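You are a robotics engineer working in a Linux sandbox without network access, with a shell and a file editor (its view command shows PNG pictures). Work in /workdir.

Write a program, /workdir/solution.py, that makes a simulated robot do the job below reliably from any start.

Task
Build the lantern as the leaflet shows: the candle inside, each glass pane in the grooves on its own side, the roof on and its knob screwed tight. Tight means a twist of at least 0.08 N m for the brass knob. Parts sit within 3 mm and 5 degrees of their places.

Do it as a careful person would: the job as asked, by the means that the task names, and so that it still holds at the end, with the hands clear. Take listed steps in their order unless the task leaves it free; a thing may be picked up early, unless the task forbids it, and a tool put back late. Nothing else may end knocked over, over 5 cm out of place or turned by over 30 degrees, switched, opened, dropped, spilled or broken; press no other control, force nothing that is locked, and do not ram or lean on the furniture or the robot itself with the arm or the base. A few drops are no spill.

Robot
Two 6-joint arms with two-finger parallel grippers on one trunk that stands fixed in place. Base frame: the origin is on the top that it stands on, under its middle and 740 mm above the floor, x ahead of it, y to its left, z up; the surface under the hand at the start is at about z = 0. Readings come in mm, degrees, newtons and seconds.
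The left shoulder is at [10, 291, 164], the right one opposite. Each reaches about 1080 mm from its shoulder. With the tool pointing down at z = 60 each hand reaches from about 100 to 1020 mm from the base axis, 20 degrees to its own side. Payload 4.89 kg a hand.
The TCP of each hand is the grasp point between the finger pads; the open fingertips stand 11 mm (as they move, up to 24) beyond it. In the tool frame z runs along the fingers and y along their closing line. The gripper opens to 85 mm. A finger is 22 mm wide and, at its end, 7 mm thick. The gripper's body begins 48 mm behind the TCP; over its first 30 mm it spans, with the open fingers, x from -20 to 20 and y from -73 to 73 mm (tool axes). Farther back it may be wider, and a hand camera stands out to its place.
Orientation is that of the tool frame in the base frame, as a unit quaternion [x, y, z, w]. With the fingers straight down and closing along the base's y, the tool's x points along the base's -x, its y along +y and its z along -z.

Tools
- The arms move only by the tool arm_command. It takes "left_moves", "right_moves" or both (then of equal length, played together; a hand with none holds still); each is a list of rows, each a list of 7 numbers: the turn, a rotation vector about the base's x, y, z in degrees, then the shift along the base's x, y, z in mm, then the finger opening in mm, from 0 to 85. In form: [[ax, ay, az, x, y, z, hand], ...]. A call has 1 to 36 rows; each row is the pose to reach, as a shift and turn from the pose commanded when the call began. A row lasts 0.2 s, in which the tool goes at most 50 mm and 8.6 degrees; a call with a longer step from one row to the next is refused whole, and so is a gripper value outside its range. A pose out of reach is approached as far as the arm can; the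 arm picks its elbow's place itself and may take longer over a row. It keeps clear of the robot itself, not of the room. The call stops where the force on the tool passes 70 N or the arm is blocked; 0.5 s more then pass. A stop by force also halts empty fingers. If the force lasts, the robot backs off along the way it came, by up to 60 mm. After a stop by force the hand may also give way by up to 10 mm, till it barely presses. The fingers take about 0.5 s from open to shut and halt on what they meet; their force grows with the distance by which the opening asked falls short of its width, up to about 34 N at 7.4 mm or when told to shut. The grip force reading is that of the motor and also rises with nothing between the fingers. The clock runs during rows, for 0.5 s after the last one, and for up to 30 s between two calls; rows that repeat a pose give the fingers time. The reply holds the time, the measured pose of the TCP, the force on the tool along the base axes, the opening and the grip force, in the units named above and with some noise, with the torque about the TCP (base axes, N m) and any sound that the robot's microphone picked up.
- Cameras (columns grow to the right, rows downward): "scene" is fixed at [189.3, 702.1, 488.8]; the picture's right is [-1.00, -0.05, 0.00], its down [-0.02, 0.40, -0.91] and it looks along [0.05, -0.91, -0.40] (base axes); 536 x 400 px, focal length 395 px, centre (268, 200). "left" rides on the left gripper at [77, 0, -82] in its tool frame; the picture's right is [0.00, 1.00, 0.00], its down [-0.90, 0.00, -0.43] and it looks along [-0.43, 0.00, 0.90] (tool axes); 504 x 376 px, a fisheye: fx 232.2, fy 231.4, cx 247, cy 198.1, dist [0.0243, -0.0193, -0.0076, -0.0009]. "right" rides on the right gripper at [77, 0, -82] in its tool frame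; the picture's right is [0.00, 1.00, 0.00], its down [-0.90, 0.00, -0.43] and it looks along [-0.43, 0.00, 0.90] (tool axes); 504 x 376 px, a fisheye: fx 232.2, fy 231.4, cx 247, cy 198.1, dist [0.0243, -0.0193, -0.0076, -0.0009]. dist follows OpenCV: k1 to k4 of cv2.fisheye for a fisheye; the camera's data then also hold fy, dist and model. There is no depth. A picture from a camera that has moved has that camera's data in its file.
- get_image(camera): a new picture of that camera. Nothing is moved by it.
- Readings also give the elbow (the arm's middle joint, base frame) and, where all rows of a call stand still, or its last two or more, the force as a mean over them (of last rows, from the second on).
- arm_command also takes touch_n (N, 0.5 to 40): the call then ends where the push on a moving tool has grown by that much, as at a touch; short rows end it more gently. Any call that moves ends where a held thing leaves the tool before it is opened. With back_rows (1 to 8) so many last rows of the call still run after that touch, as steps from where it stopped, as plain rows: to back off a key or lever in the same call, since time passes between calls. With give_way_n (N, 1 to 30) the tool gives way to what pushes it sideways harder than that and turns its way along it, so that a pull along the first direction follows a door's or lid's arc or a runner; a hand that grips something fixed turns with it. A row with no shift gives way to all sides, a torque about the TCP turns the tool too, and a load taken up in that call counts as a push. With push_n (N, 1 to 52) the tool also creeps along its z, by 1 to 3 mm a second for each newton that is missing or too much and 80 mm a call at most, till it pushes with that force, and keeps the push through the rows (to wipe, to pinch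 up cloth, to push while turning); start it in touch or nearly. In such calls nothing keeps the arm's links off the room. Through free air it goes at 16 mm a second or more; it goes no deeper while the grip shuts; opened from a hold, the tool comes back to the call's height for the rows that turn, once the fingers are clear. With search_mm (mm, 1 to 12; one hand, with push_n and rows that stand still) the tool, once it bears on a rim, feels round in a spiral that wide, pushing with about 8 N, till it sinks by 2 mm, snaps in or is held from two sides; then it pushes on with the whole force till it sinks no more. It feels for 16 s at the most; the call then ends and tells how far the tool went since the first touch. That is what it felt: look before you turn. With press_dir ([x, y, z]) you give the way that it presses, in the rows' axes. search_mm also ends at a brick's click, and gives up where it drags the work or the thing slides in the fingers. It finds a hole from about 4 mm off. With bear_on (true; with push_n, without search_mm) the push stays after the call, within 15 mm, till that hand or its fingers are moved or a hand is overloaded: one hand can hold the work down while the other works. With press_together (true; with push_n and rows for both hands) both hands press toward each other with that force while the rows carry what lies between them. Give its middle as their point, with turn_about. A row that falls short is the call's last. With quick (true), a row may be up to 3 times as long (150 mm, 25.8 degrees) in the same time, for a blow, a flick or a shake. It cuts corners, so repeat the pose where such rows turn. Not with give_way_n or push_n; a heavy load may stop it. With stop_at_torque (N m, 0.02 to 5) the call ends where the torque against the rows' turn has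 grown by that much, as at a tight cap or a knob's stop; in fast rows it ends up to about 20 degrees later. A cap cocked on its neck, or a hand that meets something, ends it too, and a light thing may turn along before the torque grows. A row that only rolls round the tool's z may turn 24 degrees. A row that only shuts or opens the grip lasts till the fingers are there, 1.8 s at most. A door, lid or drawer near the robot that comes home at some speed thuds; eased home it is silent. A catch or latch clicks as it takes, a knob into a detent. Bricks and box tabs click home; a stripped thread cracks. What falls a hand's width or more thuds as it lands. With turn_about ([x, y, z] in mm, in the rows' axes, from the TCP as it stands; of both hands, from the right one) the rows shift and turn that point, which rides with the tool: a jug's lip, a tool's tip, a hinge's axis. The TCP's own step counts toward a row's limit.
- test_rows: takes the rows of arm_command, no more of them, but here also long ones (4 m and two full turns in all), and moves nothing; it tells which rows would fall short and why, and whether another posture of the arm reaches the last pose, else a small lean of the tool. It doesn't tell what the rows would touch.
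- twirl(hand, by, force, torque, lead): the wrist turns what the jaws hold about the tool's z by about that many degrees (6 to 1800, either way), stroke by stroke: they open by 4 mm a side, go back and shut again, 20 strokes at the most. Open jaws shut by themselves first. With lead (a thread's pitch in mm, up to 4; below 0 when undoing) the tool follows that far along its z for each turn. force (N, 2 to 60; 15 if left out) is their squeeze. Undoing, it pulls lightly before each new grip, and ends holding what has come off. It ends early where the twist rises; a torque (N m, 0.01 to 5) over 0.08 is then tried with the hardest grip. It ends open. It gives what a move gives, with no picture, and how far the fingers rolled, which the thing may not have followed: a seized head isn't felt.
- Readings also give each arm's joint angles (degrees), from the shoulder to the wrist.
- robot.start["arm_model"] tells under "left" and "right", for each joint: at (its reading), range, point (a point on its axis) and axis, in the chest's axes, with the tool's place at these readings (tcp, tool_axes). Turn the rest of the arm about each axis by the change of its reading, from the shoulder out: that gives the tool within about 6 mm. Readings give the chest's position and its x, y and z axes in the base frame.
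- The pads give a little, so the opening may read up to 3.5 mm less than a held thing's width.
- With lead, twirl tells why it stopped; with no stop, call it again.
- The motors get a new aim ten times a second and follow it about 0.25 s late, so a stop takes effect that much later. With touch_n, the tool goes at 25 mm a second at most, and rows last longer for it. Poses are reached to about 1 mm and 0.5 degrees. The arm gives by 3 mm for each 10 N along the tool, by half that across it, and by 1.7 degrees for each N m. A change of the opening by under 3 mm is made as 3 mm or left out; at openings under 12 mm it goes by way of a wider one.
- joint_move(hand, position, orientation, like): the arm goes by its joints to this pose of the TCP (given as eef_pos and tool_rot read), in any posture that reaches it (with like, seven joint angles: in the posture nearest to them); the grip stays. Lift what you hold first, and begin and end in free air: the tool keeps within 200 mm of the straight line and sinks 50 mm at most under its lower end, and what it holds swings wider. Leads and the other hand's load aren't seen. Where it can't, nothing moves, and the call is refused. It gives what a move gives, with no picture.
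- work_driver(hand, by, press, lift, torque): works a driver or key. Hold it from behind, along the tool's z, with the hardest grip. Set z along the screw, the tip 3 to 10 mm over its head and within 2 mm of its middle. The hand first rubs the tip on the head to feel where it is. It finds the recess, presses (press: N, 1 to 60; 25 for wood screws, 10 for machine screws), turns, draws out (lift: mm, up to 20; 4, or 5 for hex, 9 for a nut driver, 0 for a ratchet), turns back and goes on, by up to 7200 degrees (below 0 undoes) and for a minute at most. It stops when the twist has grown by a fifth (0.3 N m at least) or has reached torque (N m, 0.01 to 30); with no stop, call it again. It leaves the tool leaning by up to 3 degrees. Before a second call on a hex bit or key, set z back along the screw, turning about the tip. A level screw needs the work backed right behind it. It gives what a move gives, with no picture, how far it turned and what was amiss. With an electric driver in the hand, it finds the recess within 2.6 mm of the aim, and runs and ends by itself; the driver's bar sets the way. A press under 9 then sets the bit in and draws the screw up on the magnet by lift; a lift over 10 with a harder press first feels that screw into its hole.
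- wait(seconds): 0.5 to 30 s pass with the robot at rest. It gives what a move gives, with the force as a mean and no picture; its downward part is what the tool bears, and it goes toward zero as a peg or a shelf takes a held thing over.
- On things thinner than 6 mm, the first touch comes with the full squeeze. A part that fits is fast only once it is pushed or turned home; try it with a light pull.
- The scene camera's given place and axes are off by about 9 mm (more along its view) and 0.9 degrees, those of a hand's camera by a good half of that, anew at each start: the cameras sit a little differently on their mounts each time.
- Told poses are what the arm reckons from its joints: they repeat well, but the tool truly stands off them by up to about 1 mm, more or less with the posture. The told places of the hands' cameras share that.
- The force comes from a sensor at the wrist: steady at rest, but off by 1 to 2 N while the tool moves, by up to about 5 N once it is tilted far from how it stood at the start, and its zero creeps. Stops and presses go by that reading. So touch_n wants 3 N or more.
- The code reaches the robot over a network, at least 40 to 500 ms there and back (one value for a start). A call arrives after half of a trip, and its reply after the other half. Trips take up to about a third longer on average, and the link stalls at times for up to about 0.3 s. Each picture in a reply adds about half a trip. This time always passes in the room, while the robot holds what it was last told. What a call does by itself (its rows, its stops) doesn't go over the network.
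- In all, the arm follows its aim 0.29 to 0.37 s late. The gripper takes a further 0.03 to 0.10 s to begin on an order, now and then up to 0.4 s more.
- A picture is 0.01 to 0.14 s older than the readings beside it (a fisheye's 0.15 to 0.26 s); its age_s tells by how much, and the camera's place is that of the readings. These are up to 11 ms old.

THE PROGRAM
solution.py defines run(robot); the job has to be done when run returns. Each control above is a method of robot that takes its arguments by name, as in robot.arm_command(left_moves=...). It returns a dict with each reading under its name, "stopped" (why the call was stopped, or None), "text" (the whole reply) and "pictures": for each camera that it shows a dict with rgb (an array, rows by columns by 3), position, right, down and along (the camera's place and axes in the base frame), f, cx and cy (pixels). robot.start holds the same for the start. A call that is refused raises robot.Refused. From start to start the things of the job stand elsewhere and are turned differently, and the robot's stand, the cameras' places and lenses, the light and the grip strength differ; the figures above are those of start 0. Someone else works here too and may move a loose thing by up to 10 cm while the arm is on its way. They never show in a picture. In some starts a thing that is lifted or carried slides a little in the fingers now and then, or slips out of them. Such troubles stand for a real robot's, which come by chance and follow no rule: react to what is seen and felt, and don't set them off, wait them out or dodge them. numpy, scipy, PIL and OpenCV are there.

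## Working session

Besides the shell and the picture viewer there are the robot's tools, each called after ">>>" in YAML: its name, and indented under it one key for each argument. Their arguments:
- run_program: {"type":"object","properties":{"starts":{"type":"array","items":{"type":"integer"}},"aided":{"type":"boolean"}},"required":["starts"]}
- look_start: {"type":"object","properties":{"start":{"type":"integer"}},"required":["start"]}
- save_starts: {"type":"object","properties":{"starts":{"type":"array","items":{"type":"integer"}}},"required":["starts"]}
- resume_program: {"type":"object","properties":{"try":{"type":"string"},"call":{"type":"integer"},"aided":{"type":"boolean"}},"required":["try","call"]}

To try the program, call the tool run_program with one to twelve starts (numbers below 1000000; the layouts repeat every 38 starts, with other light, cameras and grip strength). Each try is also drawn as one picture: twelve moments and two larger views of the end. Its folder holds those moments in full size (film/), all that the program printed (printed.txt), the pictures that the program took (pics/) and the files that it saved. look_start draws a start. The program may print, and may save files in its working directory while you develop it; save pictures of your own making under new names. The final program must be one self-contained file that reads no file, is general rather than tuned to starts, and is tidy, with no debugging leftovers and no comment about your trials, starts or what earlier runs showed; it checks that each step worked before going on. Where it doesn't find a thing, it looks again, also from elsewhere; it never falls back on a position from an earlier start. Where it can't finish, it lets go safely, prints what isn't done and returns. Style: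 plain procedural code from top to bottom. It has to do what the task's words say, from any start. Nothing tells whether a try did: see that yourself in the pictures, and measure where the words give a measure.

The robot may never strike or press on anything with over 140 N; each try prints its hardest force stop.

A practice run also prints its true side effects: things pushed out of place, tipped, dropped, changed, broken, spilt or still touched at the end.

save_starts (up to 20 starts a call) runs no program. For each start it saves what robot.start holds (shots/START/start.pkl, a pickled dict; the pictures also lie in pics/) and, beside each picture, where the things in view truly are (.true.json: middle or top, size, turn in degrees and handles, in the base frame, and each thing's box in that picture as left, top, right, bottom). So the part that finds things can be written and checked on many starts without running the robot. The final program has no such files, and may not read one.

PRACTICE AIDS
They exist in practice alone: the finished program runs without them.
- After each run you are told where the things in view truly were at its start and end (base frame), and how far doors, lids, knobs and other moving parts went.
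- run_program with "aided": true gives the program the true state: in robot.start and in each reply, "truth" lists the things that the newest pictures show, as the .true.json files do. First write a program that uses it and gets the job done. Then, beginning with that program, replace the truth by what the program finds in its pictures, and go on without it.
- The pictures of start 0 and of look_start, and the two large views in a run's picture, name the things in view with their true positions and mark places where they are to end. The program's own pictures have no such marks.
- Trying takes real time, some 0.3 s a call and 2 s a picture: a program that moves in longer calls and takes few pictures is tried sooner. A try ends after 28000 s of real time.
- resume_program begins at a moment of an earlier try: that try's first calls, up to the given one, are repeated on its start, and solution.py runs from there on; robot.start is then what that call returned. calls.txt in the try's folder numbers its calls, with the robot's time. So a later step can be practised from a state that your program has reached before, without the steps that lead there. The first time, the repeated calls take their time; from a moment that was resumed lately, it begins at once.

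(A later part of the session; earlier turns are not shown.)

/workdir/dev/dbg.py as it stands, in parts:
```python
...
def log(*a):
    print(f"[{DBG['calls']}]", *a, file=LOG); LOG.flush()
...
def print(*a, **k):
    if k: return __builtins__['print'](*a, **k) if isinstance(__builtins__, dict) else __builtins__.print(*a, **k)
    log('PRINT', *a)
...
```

```bash
cd /workdir; cat dev/job.py
```

```text
# ---------------------------------------------------------------- choosing how to move a part

GRIP_HEIGHT = {"candle": 30.5, "post": 118, "pane": 102, "roof": 58, "knob": 32}
GRIP_EVERY = {"candle": 15, "post": 90, "pane": 180, "roof": 90, "knob": 15}
WIDTH = {"candle": 37, "post": 16, "pane": 3, "roof": 28, "knob": 25.5}
OPENING = {"candle": 58, "post": 36, "pane": 24, "roof": 50, "knob": 45}
DEPTH = {"candle": 7, "post": 18, "pane": 112, "roof": 9, "knob": 5}
LOOK_FROM = {"candle": 15, "post": 65, "pane": 30, "roof": 20, "knob": 15}
TOUCH = {"candle": 4, "post": 7, "pane": 5, "roof": 6, "knob": 4}
PLAY = {"candle": 1.2, "post": 1.8, "pane": 1.2, "roof": 1.1, "knob": 1.1}
SHORTFALL = {"candle": 2.5, "post": 6, "pane": 10, "roof": 3, "knob": 1.8}
SEARCHES = ([(0, 0), (1, 0), (-1, 0), (0, 0.8), (0, -0.8), (2, 0), (-2, 0), (0, 0)],
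            [(0, 0), (1, 1), (-1, -1), (1, -1), (-1, 1), (3, 0), (-3, 0), (0, 1.8), (0, -1.8), (0, 0)])


def grips_of(name):
    """Poses of the tool, in the part's frame, at which it can hold the part; each with its lean."""
    return [(abs(lean), pointing_down([0, 0, GRIP_HEIGHT[kind(name)] - 12], yaw) @
             frame([0, 0, 0], turn([0, lean, 0])) @ frame(-12 * UP))
            for lean in (0, -15, 15, -28) for yaw in range(0, 360, GRIP_EVERY[kind(name)])]


def places_of(name, first_side=None):
    """Poses in the base's frame at which the part is where it belongs."""
    if kind(name) == "post":
        return free_sockets()
    if kind(name) == "pane":
        side = 90 * (PANES.index(name) + (state["first side"] if first_side is None else first_side))
        return [standing(spin(side) @ vec(0, -45, 22), side + flip) for flip in (0, 180)]
    height = {"candle": 22, "roof": 125, "knob": 184}[name]
    return [standing(height * UP, yaw) for yaw in range(0, 360, 90 if name == "roof" else 60)]


def column_room(hand, poses, name, load=()):
    """Room for the hand on its way straight down to each of the poses."""
    columns = [shifted(pose, UP * t * max(0, travel_height(pose, load) - pose[2, 3]))
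               for pose in poses for t in (0, 0.25, 0.55, 1)]
    return clearance(hand, columns, OPENING[kind(name)], [name]).reshape(-1, 4).min(1)


def turn_cost(a, b):
    return 0.008 * abs(wrap(heading(a[:3, 1]) - heading(b[:3, 1])))


def best_place(hand, name, grip, places):
    """Merit of the best of the places for a part that is held with this grip, and that place."""
    poses = [state["things"]["base"] @ place @ grip for place in places]
    room = column_room(hand, poses, name, load_spheres(name, grip))
    merits = [min(r, 12) - turn_cost(pose, pointing_down([0, 0, 0], 0)) for r, pose in zip(room, poses)]
    return max(merits), places[int(np.argmax(merits))]


def best_grip(name, places):
    """Merit of the best way to take the part to one of the places, with the hand and the grip for it."""
    best = (-np.inf, None, None)
    for hand in HANDS:
        grips = grips_of(name)
        poses = [state["things"][name] @ grip for _, grip in grips]
        merits = [min(room, 12) - 0.25 * lean - turn_cost(pose, state[hand]["aim"]) - (state[hand]["aim"][2, 3] > 600) * 2
                  - 4 * sum(gap_between(pose, failed)[1] < 20 for failed in state["failed grips"])
                  for room, (lean, _), pose in zip(column_room(hand, poses, name), grips, poses)]
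        for k in np.argsort(merits)[::-1]:
            if merits[k] > best[0]:
                shortage = min(0, best_place(hand, name, grips[k][1], places)[0] - 10)
                best = max(best, (merits[k] + shortage, hand, grips[k][1]), key=lambda way: way[0])
    return best


def roomiest(hand, poses):
    """The first of the poses that leaves the hand enough room, or else the one that leaves most."""
    held = state[hand]["held"]
    load = load_spheres(held["name"], held["grip"]) if held else ()
    poses = [raised(pose, travel_height(pose, load)) for pose in poses]
    return poses[int(np.argmax(np.minimum(clearance(hand, poses, state[hand]["gap"], load=load), 10)))]


def level_shift(pose, x, y):
    """The tool's pose shifted along the level directions of its own x and y."""
    across = pose[:3, 1] * [1, 1, 0]
    return shifted(pose, x * np.cross(UP, across) + y * across)


# ---------------------------------------------------------------- taking a part

def locate(name, views, shift, least=0.35):
    """Correct the pose of a thing that stands about where it was last seen."""
    pose, shares = fit_edges(views, name, state["things"][name], spread_of(name, shift))
    if shares.min() < least:
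        raise Trouble(f"the {name} is not where it was")
    record(name, pose)
    return pose


def check_hold(hand):
    held = state[hand]["held"]
    if abs(reading(hand, "finger_gap") - WIDTH[kind(held["name"])]) > 2:
        raise Trouble(f"the {held['name']} is not between the fingers")


def look_at_load(hand, lifted=True):
    """Take a picture and correct from it how the part sits in the fingers; once lifted, it may slide down or swing."""
    check_hold(hand)
    held, view = state[hand]["held"], look(hand)
    name, across = held["name"], view["tool"][:3, 1]
    pose = view["load"][name]
    pads = frame(apply(pose, UP * (GRIP_HEIGHT[kind(name)] - 10)), np.stack([np.cross(across, UP), across, UP], 1))
    x, z, pitch = (0.4, 6, 5) if lifted else (1.2, 0.3, 0.05)
    if kind(name) in ENDS:
        pose = fit_ends(view, name, pose, pads, vec(x, z, pitch / 2))
        pose = fit_edges([view], name, pose, (0, 0.4, 0, 0.2, 0, 0.4), (2.5, 1.5), pads)[0]
    else:
        yaw, pitch = float(name == "roof"), pitch * (name != "knob")
        starts = [moved(pose, pads, [0, 0, dz], [0, angle, 0]) for dz, angle in ((0, 0), (-z, 0), (0, 2 * pitch), (0, -2 * pitch))]
        slid, better = max((fit_edges([view], name, start, (x, 0.4, z, 0.3, pitch, 4 * yaw), (10, 5, 2.5, 1.5), pads)
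                            for start in starts), key=lambda fit: fit[1][0])
        pose, share = fit_edges([view], name, pose, (x, 0.4, 0.3, 0.2, 0.1, yaw), (2.5, 1.5), pads)
        if better[0] > share[0] + 0.1:
            pose = slid
    held["grip"] = np.linalg.inv(pose) @ view["tool"]
    view["load"][name] = pose
    return view


def take(name):
    """Look at the part from two sides, grip it and lift it; returns the hand that holds it."""
    things = state["things"]
    if name not in things:
        raise Trouble(f"the {name} is not to be seen")
    if name == PANES[0]:
        state["first side"] = max(range(4), key=lambda side: min(
            best_grip(pane, places_of(pane, side))[0] for pane in PANES if pane in things))
    merit, hand, grip = best_grip(name, places_of(name))
    if merit < -14:
        raise Trouble(f"no arm can get at the {name}")
    state["hand"] = hand
    goal = things[name] @ grip
    travel(hand, roomiest(hand, [level_shift(goal, x, y) for x in (-30, 0, 30) for y in (65, -65)]), gap=OPENING[kind(name)])
    views = [look(hand)]
    seen = refine(name, things[name], views)[0]
    things[name] = standing(seen[:3, 3], yaw_of(things[name]) + wrap(yaw_of(seen) - yaw_of(things[name]), 90))
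    goal = things[name] @ grip
    locate(name, views, 2)
    travel(hand, shifted(goal, 52 * UP))
    views.append(look(hand))
    pose = locate(name, views if kind(name) == "pane" else views[1:], 2)
    upright = standing(pose[:3, 3], yaw_of(pose))
    goal = shifted(upright @ grip, apply(pose, grip[:3, 3]) - apply(upright, grip[:3, 3]))
    if kind(name) == "post":
        pose = turn_to_grooves(views, pose)
        upright = standing(pose[:3, 3], yaw_of(pose))
    settle(hand, shifted(goal, 45 * UP), np.zeros(3), 0.7)
    state["failed grips"].append(goal)
    go(hand, shifted(state[hand]["aim"], -45 * UP), step=5, touch_n=6)
    go(hand, gap=0, rest=2)
    tool = tool_pose(hand)
    things.pop(name)
    state[hand]["held"] = {"name": name, "grip": centred(tool, pose, name), "from": state[hand]["aim"]}
    look_at_load(hand, lifted=False)
    go(hand, shifted(state[hand]["aim"], 24 * UP), step=4, rest=0)
    check_hold(hand)
    state["failed grips"].clear()
    return hand


def centred(tool, pose, name):
    """The grip on a part that stood at the pose, once the pads have centred and straightened it."""
    grip = np.linalg.inv(pose) @ tool
    across = grip[:3, 1] * [1, 1, 0]
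    if kind(name) in ("post", "pane"):
        across = np.round(across)
    across /= np.linalg.norm(across)
    axes = turn(np.degrees(np.cross(grip[:3, 1], across))) @ grip[:3, :3]
    return frame(grip[:3, 3] - across * (grip[:3, 3] @ across), axes)


# ---------------------------------------------------------------- putting a part in

def settle(hand, goal, point, tolerance):
    """Bring a point that rides with the tool over its goal, trying out the arm's small steps."""
    aim, lags, tried = goal, [], []
    for _ in range(6):
        go(hand, aim)
        reached = apply(tool_pose(hand), point)
        error = np.linalg.norm((reached - apply(goal, point))[:2])
        if error < tolerance:
            return
        tried.append((error, aim))
        lags.append((reached - apply(aim, point)) * [1, 1, 0])
        aim = shifted(goal, -np.mean(lags, 0))
    go(hand, min(tried, key=lambda entry: entry[0])[1])


def seat_for(name, place, views):
    """Where the part has to go: a pane between its two posts as they stand, any other part by the base."""
    seat = state["things"]["base"] @ place
    if kind(name) != "pane":
        return seat
    tops = []
    for post in sorted(POSTS, key=lambda post: np.linalg.norm(state["things"][post][:3, 3] - seat[:3, 3]))[:2]:
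        pose, _ = fit_edges(views, post, state["things"][post], (0.3, 0.3, 0, 0.25, 0.25, 1), (2, 1.5))
        tops.append(apply(pose, 130 * UP))
    yaw = yaw_of(seat) + wrap(heading(tops[1] - tops[0]) - yaw_of(seat), 180)
    return standing(at_height(np.mean(tops, 0), seat[2, 3]), yaw)


def way_in(hand, name, seat):
    """Poses of the tool that take the part from just above the rim to a little below its seat.

    A pane dips one corner into its groove first, eases that post outward and then levels out.
    """
    grip, depth = state[hand]["held"]["grip"], DEPTH[kind(name)]
    poses = [shifted(seat, UP * (depth + 5)) @ grip]
    if kind(name) == "pane":
        entries = [[seat @ frame([side * (41 + x), 0, depth + z], turn([0, side * tilt, 0])) @ frame([-41 * side, 0, 0]) @ grip
                    for x, z, tilt in ((-1.8, 5, 6), (-1.8, -5, 6), (1.6, -5, 6), (1.6, -5, 0), (0, -7, 0))] for side in (1, -1)]
        stages = max(entries, key=lambda stages: clearance(hand, stages[:2], 3).min())
        poses = stages[:1] + [pose for a, b in zip(stages, stages[1:]) for pose in steps_between(a, b, 1.2, 0.8)]
        depth -= 12
    heights = np.r_[np.arange(depth + 4, depth - 6, -1), np.arange(depth - 6, 10, -3), np.arange(min(depth - 6, 10), -6, -1)]
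    return poses + [shifted(seat, UP * height) @ grip for height in heights]


def sink(hand, name, seat, poses):
    """Lower the part through the poses till it touches; returns how far above its seat it is then."""
    grip = state[hand]["held"]["grip"]
    settle(hand, poses[0], np.linalg.inv(grip)[:3, 3], 0.3)
    lag = (state[hand]["aim"] - poses[0])[:3, 3]
    move(hand, *[shifted(pose, lag) for pose in poses[1:]], rest=0, touch_n=TOUCH[kind(name)])
    check_hold(hand)
    return (tool_pose(hand) @ np.linalg.inv(grip))[2, 3] - seat[2, 3]


def feel_in(hand, name, place, search):
    """Look from close by and try the offsets of the search in turn; returns whether the part has gone in."""
    held, depth = state[hand]["held"], DEPTH[kind(name)]
    hover = shifted(state["things"]["base"] @ place @ held["grip"], UP * (depth + LOOK_FROM[kind(name)]))
    asides = [level_shift(hover, 0, side * 14 * (kind(name) in ENDS)) for side in (1, -1)]
    travel(hand, min(asides, key=lambda pose: gap_between(pose, state["things"]["base"])[0]))
    views = [look_at_load(hand)]
    if name != "roof":
        locate("base", views, 1.0, 0.3)
    seat, rim = seat_for(name, place, views), depth
    way = way_in(hand, name, seat)
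    go(hand, at_level(way[0], hover[2, 3]), rest=0)
    for x, y in PLAY[kind(name)] * np.array(search):
        poses = [level_shift(pose, x, y) for pose in way]
        above = sink(hand, name, seat, poses)
        if kind(name) == "pane" and SHORTFALL["pane"] < above < depth - 15:
            look_at_load(hand)
            above = sink(hand, name, seat, [shifted(seat, UP * z) @ held["grip"] for z in np.arange(above + 2, -6, -1.5)])
        if above < rim - depth + SHORTFALL[kind(name)]:
            return True
        rim = max(rim, above)
        go(hand, raised(state[hand]["aim"], poses[0][2, 3]), step=4, rest=0)
    return False


def put(hand):
    """Carry the held part to the lantern, feel it into its place and let go."""
    things, held = state["things"], state[hand]["held"]
    name = held["name"]
    place = best_place(hand, name, held["grip"], places_of(name))[1]
    back = -150 if name == "roof" else -60
    for search in SEARCHES:
        centre = frame(things["base"][:3, 3], (things["base"] @ place @ held["grip"])[:3, :3])
        shifts = ((back, 0), (back, 60), (back, -60), (0, back), (0, -back), (0, 0))
        travel(hand, roomiest(hand, [level_shift(centre, x, y) for x, y in shifts]))
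        locate("base", [look_at_load(hand)], 4)
        if feel_in(hand, name, place, search):
            break
    else:
        raise Trouble(f"the {name} does not go in")
    go(hand, shifted(state[hand]["aim"], 0.6 * UP), gap=OPENING[kind(name)] - 4, rest=2)
    state[hand]["held"] = None
    state["built"][name] = place
    record("base", things["base"])
    go(hand, shifted(state[hand]["aim"], 52 * UP), step=15)
    view = look(hand)
    pose, share = fit_edges([view], name, things[name], spread_of(name, 2), (3, 1.5))


def tighten(hand):
    """Screw the knob down till the wrist feels it go tight."""
    things = state["things"]
    for _ in range(8):
        knob = things["knob"]
        poses = [pointing_down(knob[:3, 3] + UP * GRIP_HEIGHT["knob"], yaw) for yaw in range(0, 360, 30)]
        room = np.minimum(column_room(hand, poses, "knob"), 60)
        goal = poses[int(np.argmax(room + np.roll(room, 2) + np.roll(room, -2)))]
        travel(hand, shifted(goal, 45 * UP), gap=OPENING["knob"])
        view = look(hand)
        locate("base", [view], 4)
        goal = frame(things["knob"][:3, 3] + UP * GRIP_HEIGHT["knob"], goal[:3, :3])
        settle(hand, shifted(goal, 30 * UP), np.zeros(3), 0.4)
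        go(hand, shifted(state[hand]["aim"], -31 * UP), step=5, touch_n=6)
        reply = order("twirl", hand=hand, by=900, force=15, torque=0.12, lead=1.0)
        state[hand].update(aim=tool_pose(hand), gap=OPENING["knob"])
        state["built"]["knob"] = shifted(state["built"]["knob"], -UP * abs(reply["fingers rolled"]) / 360)
        record("base", things["base"])
        go(hand, shifted(state[hand]["aim"], 45 * UP), step=15)
        if "torque asked for" in (reply["stopped"] or ""):
            return
    raise Trouble("the knob does not go tight")


def begin(robot):
    state.update({"robot": robot, "reply": robot.start, "things": {}, "built": {}, "failed grips": [], "hand": "right"})
    for hand in HANDS:
        pose = tool_pose(hand)
        state[hand] = {"aim": pose, "gap": 85.0, "fix": np.zeros(12), "held": None,
                       "mount": axes_of(robot.start["pictures"][hand]).T @ pose[:3, :3],
                       "shoulder": vec(*robot.start["arm_model"][hand]["point"][0]) + robot.start["chest position"]}


def take_stock():
    """After a mishap: let go of nothing that is held, go up and find everything anew."""
    hand = state["hand"]
    order("wait", seconds=1.0)
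    held = state[hand]["held"]
    if held and abs(reading(hand, "finger_gap") - WIDTH[kind(held["name"])]) > 2:
        state[hand]["held"] = held = None
    if not held:
        move(hand, gap=max(state[hand]["gap"], min(85.0, float(reading(hand, "finger_gap")) + 16)))
    find_all(overview(hand) + ([] if held else overview(OTHER[hand])))


def build_in(name):
    for attempt in range(3):
        try:
            if attempt:
                take_stock()
            return put(state["hand"] if state[state["hand"]]["held"] else take(name))
        except Trouble as trouble:
            print(f"{name}: {trouble}")
    raise Trouble(f"the {name} is not in its place")


def run(robot):
    begin(robot)
    first_survey()
    for name in PARTS:
        build_in(name)
    tighten(state["hand"])
    travel(state["hand"], parked(state["hand"]))
```

```bash
cd /workdir; cat dev/dbg.py; echo ------; cat dev/res.py; echo ------; cat dev/x.py; echo -----; cat dev/lib.py; echo -----; cat dev/ed.py; cat dev/sum.sh; echo ----; cat dev/t.py; ls runs | tail -40
```

```text
# ---- dev instrumentation (not part of the final program)
import pickle, time, traceback, copy
np.set_printoptions(suppress=True, linewidth=250, precision=2)
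LOG = open('log.txt', 'a'); DBG = {'n': 0, 'calls': 0, 'truth': {}, 'quiet': 0}
def log(*a):
    print(f"[{DBG['calls']}]", *a, file=LOG); LOG.flush()
def ps(p):
    return f"{np.round(p[:3,3],2)} y{yaw_of(p):.2f} l{np.round(np.degrees(p[:2,2]),2)}"
def brief(h):
    r = state['reply']
    return f"{h[0]} t{r['time_s']} p{r[h+'_eef_pos']} F{r[h+'_wrist_force']} T{r[h+'_ft_torque']} gap {r[h+'_finger_gap']}"
def snapshot():
    return copy.deepcopy({k: v for k, v in state.items() if k not in ('robot', 'reply', 'last_fit')})
def hook(name, before=None, after=None):
    inner = globals()[name]
    def outer(*a, **k):
        if before: before(*a, **k)
        r = inner(*a, **k)
        if after: after(r, *a, **k)
        return r
    globals()[name] = outer
class Counted:
    def __init__(self, robot): self.robot = robot; self.Refused = robot.Refused; self.start = robot.start
    def __getattr__(self, k):
        def call(**a):
            DBG['calls'] += 1
            r = getattr(self.robot, k)(**a)
            if k == 'get_image': DBG['truth'] = r.get('truth')
            if r.get('stopped') and 'touch_n' not in a or r.get('stopped') and 'as was asked' not in r['stopped']: log('STOP', k, r['stopped'][:110])
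            extra = {x: y for x, y in r.items() if not x.startswith(('left', 'right', 'chest', 'time', 'truth', 'pictures', 'text', 'stopped', 'taken'))}
            if extra: log('EXTRA', k, extra)
            return r
        return call
def after_look(v, hand):
    DBG['n'] += 1; v['id'] = DBG['n']; v['hand'] = hand; v['truth'] = DBG['truth']
    pickle.dump({**v, 'state': snapshot()}, open(f"v{DBG['n']:03d}.pkl", 'wb'))
hook('look', after=after_look)
TN = {'base': 'lantern base', 'candle': 'battery candle', 'knob': 'brass knob', 'roof': 'copper roof', 'post': 'grooved post', 'pane': 'glass pane'}
def versus(name, pose, views):
    T = [t for v in views for t in (v.get('truth') or []) if t['name'] == TN.get(kind(name))]
    if not T: return ''
    c = apply(pose, UP * {'base': 15, 'candle': 17, 'knob': 13, 'roof': 32, 'post': 65, 'pane': 54}[kind(name)])
    t = min(T[::-1], key=lambda t: np.linalg.norm(c - t['centre']))
    return f"| err {np.round(c - t['centre'], 1)} yaw {wrap(yaw_of(pose) - t['yaw'], 90) if name not in ('candle', 'knob') else 0:.1f} tilt {t['tilt']}"
def after_fit(r, views, name, pose, spread, *a, **k):
    if not DBG['quiet']:
        d = np.linalg.inv(pose) @ r[0]
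        log(f"  fit {name} v{[v.get('id') for v in views]} s{spread[0]} q{r[1]} d{np.round(d[:3,3],2)} r{np.round(turn_of(d[:3,:3]),2)} {ps(r[0])}", versus(name, r[0], views))
hook('fit_edges', after=after_fit)
def quiet(*a, **k): DBG['quiet'] += 1
def after_refine(r, name, pose, views):
    DBG['quiet'] -= 1; log(f"  found {name} score {DBG['score']:.2f} moved {gap_between(pose, r[0])[0]:.1f} q{r[1].mean():.2f} {ps(r[0])}", versus(name, r[0], views))
hook('refine', quiet, after_refine)
hook('best_match', after=lambda r, *a, **k: DBG.update(score=r[1]))
hook('calibrate', after=lambda r, v: log('cal', *r))
hook('find_all', before=lambda views: log('FIND', [v.get('id') for v in views]), after=lambda r, v: log('missing', [n for n in (*PARTS, 'leaflet') if n not in state['things']]))
def before_take(name):
    log('TAKE', name, f"cpu {time.process_time():.0f}"); pickle.dump(snapshot(), open(f"state{DBG['calls']}.pkl", 'wb'))
hook('take', before_take)
hook('put', lambda h: log('PUT', h, 'grip', ps(state[h]['held']['grip'])))
hook('groove_evidence', after=lambda r, *a: log('  grooves', r))
def after_sink(r, h, name, seat, poses):
    part = tool_pose(h) @ np.linalg.inv(state[h]['held']['grip']); d = (part - seat)[:3, 3] @ tool_pose(h)[:3, :3]
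    log(f"  peck {name} off {np.round(d[:2],1)} -> above {r:.1f}", brief(h))
hook('sink', after=after_sink)
def after_ends(r, view, name, pose, about, spread):
    d = np.linalg.inv(about) @ r @ np.linalg.inv(pose) @ about
    log(f"  ends {name} v{view['id']} d{np.round(d[[0,2],3],1)} pitch {turn_of(d[:3,:3])[1]:.1f}", versus(name, r, [view]))
hook('fit_ends', after=after_ends)
def print(*a, **k):
    if k: return __builtins__['print'](*a, **k) if isinstance(__builtins__, dict) else __builtins__.print(*a, **k)
    log('PRINT', *a)
def before_stock():
    h = state['hand']; held = state[h]['held']
    log('STOCK', brief(h), held and held['name'])
hook('take_stock', before_stock)
def after_overview(views, hand):
    if DBG['n'] > 16:
        T = {(t['name'], tuple(t['centre'])): t for v in views for t in v['truth'] or []}
        for t in T.values():
            if 'holder' not in t['name'] and 'leaf' not in t['name'] and (t['tilt'] > 4 or t['foot_top_z'][0] < 2 and t['name'] in ('grooved post', 'glass pane')): log('  ODD', t)
hook('overview', after=after_overview)
_run = run
def run(robot):
    try: _run(Counted(robot)); log('END ok', state['reply']['time_s'], f"cpu {time.process_time():.0f}")
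    except Exception: log('END crash', traceback.format_exc())
------
def restore(robot, run, n):
    s = pickle.load(open(f'/workdir/runs/{run}/v{n:03d}.pkl', 'rb'))['state'] if n < 1000 else pickle.load(open(f'/workdir/runs/{run}/state{n-1000}.pkl', 'rb'))
    state.update(s); state['robot'] = Counted(robot); order('wait', seconds=0.5); DBG['n'] = 200
def tr(h, tag, *names):
    r = state['robot'].get_image(camera=h)
    log(tag, brief(h), [(t['name'], t['centre'], t['yaw'], t['tilt']) for t in r['truth'] if any(n in t['name'] for n in names)])
------
def run(robot):
    try:
        restore(robot,'023_start57',56); h='right'; name='red'
        state[h]['aim']=tool_pose(h); start=state[h]['aim']; held=state[h]['held']
        for k,y in enumerate((0,-1,-2,-3,-1,0,1,2,3,0)):
            if k: move(h, shifted(start,vec(0,y,-k)), step=1, rest=0, touch_n=5)
            w=look(h)
            log(y,brief(h),[(t['centre'],t['yaw'],t['tilt']) for t in w['truth'] if abs(t['centre'][1]-122)<8 and t['centre'][0]<170])
    except Exception: log(traceback.format_exc())
-----
import sys, pickle, json, glob
sys.path.insert(0, '/workdir/dev')
from core import *
from PIL import Image
np.set_printoptions(suppress=True, linewidth=200, precision=2)
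def ld(f): return pickle.load(open(f, 'rb'))
def save(im, name='a'): Image.fromarray(np.clip(im, 0, 255).astype(np.uint8)).save(f'/workdir/tmp/{name}.png')
def tile(ims, cols):
    ims = [i if i.ndim == 3 else np.dstack([i] * 3) for i in ims]
    h = max(i.shape[0] for i in ims); w = max(i.shape[1] for i in ims)
    W = np.zeros((h * ((len(ims) + cols - 1) // cols), w * cols, 3), np.uint8)
    for k, i in enumerate(ims): W[k // cols * h:k // cols * h + i.shape[0], k % cols * w:k % cols * w + i.shape[1]] = np.clip(i, 0, 255)
    return W
def zoom(view, centre, half, s=6, pts=(), colour=(0, 255, 0)):
    c = np.round(project(view, centre)).astype(int)
    M = np.array([[s, 0, (half - c[0]) * s], [0, s, (half - c[1]) * s]], float)
    im = cv2.warpAffine(view['rgb'], M, (2 * half * s, 2 * half * s), flags=cv2.INTER_CUBIC)
    for p in (project(view, pts) if len(pts) else []):
        q = M @ np.r_[p, 1]
        if abs(q).max() < 1e4: cv2.circle(im, tuple(np.round(q * 16).astype(int)), 16, colour, -1, cv2.LINE_AA, 4)
    return im
def things(s):
    seen = {}
    for f in glob.glob(f'/workdir/shots/{s}/pics/*.true.json'):
        d = json.load(open(f))
        for t in (d if isinstance(d, list) else d.get('things', d)):
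            seen[(t['name'], tuple(t['centre']))] = t
    return [t for k, t in sorted(seen.items())]
def load_modules(g, *names):
    for f in names: exec(open(f'/workdir/dev/{f}.py').read(), g)
def fitpic(k=0, half=None, s=None, size=400):
    views, seen, pose, values = state['last_fit']
    view, pts, pix, nrm = seen[k]
    m = project(view, apply(pose, pts)); c = (m.min(0) + m.max(0)) / 2
    half = half or np.ptp(m, axis=0).max() / 2 + 8; s = size / 2 / half
    M = np.array([[s, 0, (half - c[0]) * s], [0, s, (half - c[1]) * s]], float)
    im = cv2.warpAffine(view['rgb'], M, (size, size), flags=cv2.INTER_CUBIC)
    for P, col in ((pix, (255, 0, 255)), (m, (0, 255, 0))):
        for p in P: cv2.circle(im, tuple(np.round(M @ np.r_[p, 1] * 16).astype(int)), 10, col, -1, cv2.LINE_AA, 4)
    return im
def load_all(g): load_modules(g, 'plan', 'find', 'fit', 'survey', 'job')
def lv(run, n):
    v = ld(f'/workdir/runs/{run}/v{n:03d}.pkl'); state.update(v.pop('state')); return v
def ps(p): return f"{np.round(p[:3,3],2)} y{yaw_of(p):.2f} l{np.round(np.degrees(p[:2,2]),2)}"
def gam(im, g=0.65): return 255 * (np.clip(im, 0, 255) / 255.) ** g
-----
def sub(f, *pairs):
    s=open(f'/workdir/dev/{f}.py').read()
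    for a,b in zip(pairs[::2],pairs[1::2]):
        assert s.count(a)==1,(f,a,s.count(a)); s=s.replace(a,b)
    open(f'/workdir/dev/{f}.py','w').write(s)
def func(f, name, new):
    import re
    s=open(f'/workdir/dev/{f}.py').read()
    a=s.index(f'def {name}(')
    m=re.search(r'\n\n\n(?=\S)', s[a:])
    b=a+m.start()+1 if m else len(s)
    open(f'/workdir/dev/{f}.py','w').write(s[:a]+new.strip('\n')+'\n'+s[b:] if new.strip() else s[:a]+s[b+2:])
#!/bin/bash
# short summary of runs: sum.sh 018 [pattern]
for d in /workdir/runs/$1_start*; do echo "== $(basename $d)"; grep -E "${2:-STOP|EXTRA|PRINT|ODD|END|Error|missing \[.+\]}" $d/log.txt | cut -c1-${3:-200} | head -${4:-14}; done
----
from lib import *
import re,os
load_all(globals())
E=[]
for d in sorted(glob.glob('/workdir/runs/02[23]_start*')):
    L=open(d+'/log.txt').read(); run=os.path.basename(d)
    for name,a in re.findall(r'TAKE (post \d).*\n.*\n.*fit post \d v\[(\d+)\].*\n.*fit post \d v\[\d+\].*\n.*grooves',L):
        a=int(a); v2=lv(run,a+1); p1=state['things'][name]; v1=lv(run,a); p0=state['things'][name]
        T=[t for t in v2['truth'] if t['name']=='grooved post']; t=min(T,key=lambda t:np.linalg.norm(p1[:2,3]-t['centre'][:2]))
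        if t['tilt']>3: continue
        err=lambda p:wrap(yaw_of(p)-t['yaw'],90)
        fits=[fit_edges([v1,v2],name,p1@standing([0,0,0],y),spread_of(name,4),(5,2.5,1.5)) for y in (0,18,36,-18,-36)]
        pj,q=max(fits,key=lambda f:f[1].mean())
        pl,ql=fit_edges([v2],name,pj,spread_of(name,2))
        po,qo=fit_edges([v2],name,p1,spread_of(name,2))
        E.append([err(p0),err(p1),err(pj),err(pl),err(po),q.mean(),ql[0]])
        if np.abs(E[-1][:5]).max()>4 or ql[0]<0.6: print(run,name,a,np.array(E[-1]),np.round(sorted(f[1].mean() for f in fits),2))
E=np.array(E); print(len(E),np.percentile(np.abs(E),[5,50,90,99],0))
011_start48
011_start49
012_start10
013_start10
013_start13
014_start10
015_start10
016_start10
017_start10
017_start50
018_start10
018_start50
018_start51
018_start52
018_start53
018_start54
019_start10
020_start53
021_start53
022_start10
022_start50
022_start51
022_start52
022_start53
022_start54
023_start55
023_start56
023_start57
023_start58
023_start59
023_start60
023_start61
023_start62
023_start63
023_start64
023_start65
023_start66
024_start57
025_start57
026_start57
```

```bash
cd /workdir; python - <<'E'
import glob,re,numpy as np,collections
D=collections.defaultdict(list)
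for d in sorted(glob.glob('runs/02[23]_start*')):
    L=open(d+'/log.txt').read().split('\n')
    for a,b in zip(L,L[1:]):
        m=re.search(r'peck (\w+).* above ([-\d.]+)',a); n=re.search(r'fit (\w+).* s2 q\[(.*?)\] d\[(.*?)\] r\[(.*?)\]',b)
        if m and n: D[m[1] if m[1] not in('red','green','blue','yellow') else 'pane'].append((float(m[2]),float(n[2]),np.linalg.norm([float(x) for x in n[3].split()]),np.linalg.norm([float(x) for x in n[4].split()]),d[5:],m[1]))
for k,v in D.items():
    A=np.array([x[:4] for x in v]); print(k,len(v)); print(np.round(np.percentile(A,[0,5,50,95,100],0).T,2))
    print([x for x in v if x[1]<0.5 or x[2]>1.5])
E
grep -h "TAKE\|PRINT" runs/023_start65/log.txt | tail; tail -5 runs/023_start65/log.txt | cut -c1-250
```

```text
candle 18
[[-0.6  -0.43 -0.05  1.68  2.7 ]
 [ 0.73  0.73  0.77  0.91  0.94]
 [ 0.08  0.13  0.53  0.97  1.25]
 [ 0.    0.    0.    0.    0.  ]]
[]
post 64
[[-2.7  -0.8   0.1   1.37  9.7 ]
 [ 0.13  0.78  0.94  1.    1.  ]
 [ 0.08  0.16  0.63  1.85  3.03]
 [ 0.    0.04  0.25  0.88  1.16]]
[(-0.6, 0.94, np.float64(2.076174366473105), np.float64(0.19), '022_start51', 'post'), (9.7, 0.78, np.float64(3.026879581351065), np.float64(0.72), '022_start52', 'post'), (-2.7, 0.13, np.float64(0.7700649323271382), np.float64(0.43), '023_start58', 'post'), (0.4, 0.94, np.float64(2.4200826432169626), np.float64(0.79), '023_start61', 'post'), (-0.1, 0.97, np.float64(1.5511608556174954), np.float64(0.76), '023_start64', 'post'), (-0.5, 0.98, np.float64(1.9037331745809338), np.float64(0.05), '023_start66', 'post')]
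pane 53
[[-1.   -0.6  -0.1   4.62  6.7 ]
 [ 0.    0.38  0.77  0.98  1.  ]
 [ 0.    0.02  0.27  2.71  3.06]
 [ 0.    0.11  0.94  1.98  2.4 ]]
[(-0.9, 0.43, np.float64(0.05), np.float64(0.6661080993352355), '022_start51', 'red'), (6.7, 0.82, np.float64(2.8606293013950617), np.float64(1.583729774930054), '022_start51', 'yellow'), (0.3, 0.19, np.float64(0.02), np.float64(0.10295630140987), '022_start52', 'green'), (-0.1, 0.35, np.float64(0.38013155617496425), np.float64(0.8134494452638098), '022_start52', 'blue'), (0.2, 0.98, np.float64(2.8800694436072196), np.float64(0.771621668954417), '022_start53', 'blue'), (-0.1, 0.92, np.float64(2.381029189237293), np.float64(2.06196508214858), '022_start54', 'yellow'), (-0.1, 0.78, np.float64(1.9404123273160268), np.float64(1.7779201331893397), '022_start54', 'blue'), (-0.6, 0.47, np.float64(0.20024984394500786), np.float64(2.400270818053663), '023_start55', 'yellow'), (-0.4, 0.0, np.float64(0.0), np.float64(0.0), '023_start55', 'blue'), (-0.2, 0.77, np.float64(2.6104788832702708), np.float64(1.5628499608087785), '023_start63', 'red'), (-0.1, 0.83, np.float64(3.0600653587791227), np.float64(0.841486779456457), '023_start63', 'yellow'), (0.1, 0.41, np.float64(0.04), np.float64(0.6428063471995279), '023_start64', 'yellow'), (-0.5, 0.4, np.float64(0.08), np.float64(1.1882760622010358), '023_start64', 'blue'), (-0.4, 0.92, np.float64(2.010397970552099), np.float64(1.3926952286842946), '023_start66', 'yellow'), (0.1, 0.99, np.float64(2.320021551624036), np.float64(0.6928924880528003), '023_start66', 'green')]
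roof 10
[[-1.7  -1.66 -0.5   1.46  2.9 ]
 [ 0.84  0.86  0.93  0.98  1.  ]
 [ 0.38  0.41  0.63  0.89  0.9 ]
 [ 0.02  0.02  0.15  0.81  1.26]]
[]
knob 9
[[-0.6  -0.52 -0.2  -0.04  0.  ]
 [ 0.62  0.63  0.8   0.94  0.95]
 [ 0.19  0.21  0.4   0.63  0.66]
 [ 0.    0.    0.    0.    0.  ]]
[]
[203] TAKE post 4 cpu 44
[239] TAKE red cpu 46
[276] TAKE yellow cpu 48
[314] TAKE green cpu 50
[347] TAKE blue cpu 52
[385] TAKE roof cpu 53
[420] TAKE knob cpu 55
[435] PRINT knob: the right arm stopped: stopped in row 5 (right hand): the held thing left the tool; the commanded pose is now the measured one
[471] PRINT knob: the base is not to be seen
[509] PRINT knob: the base is not to be seen
    ~~~~~~~~^^^^^^
  File "solution.py", line 1210, in build_in
    raise Trouble(f"the {name} is not in its place")
<run_path>.Trouble: the knob is not in its place
```

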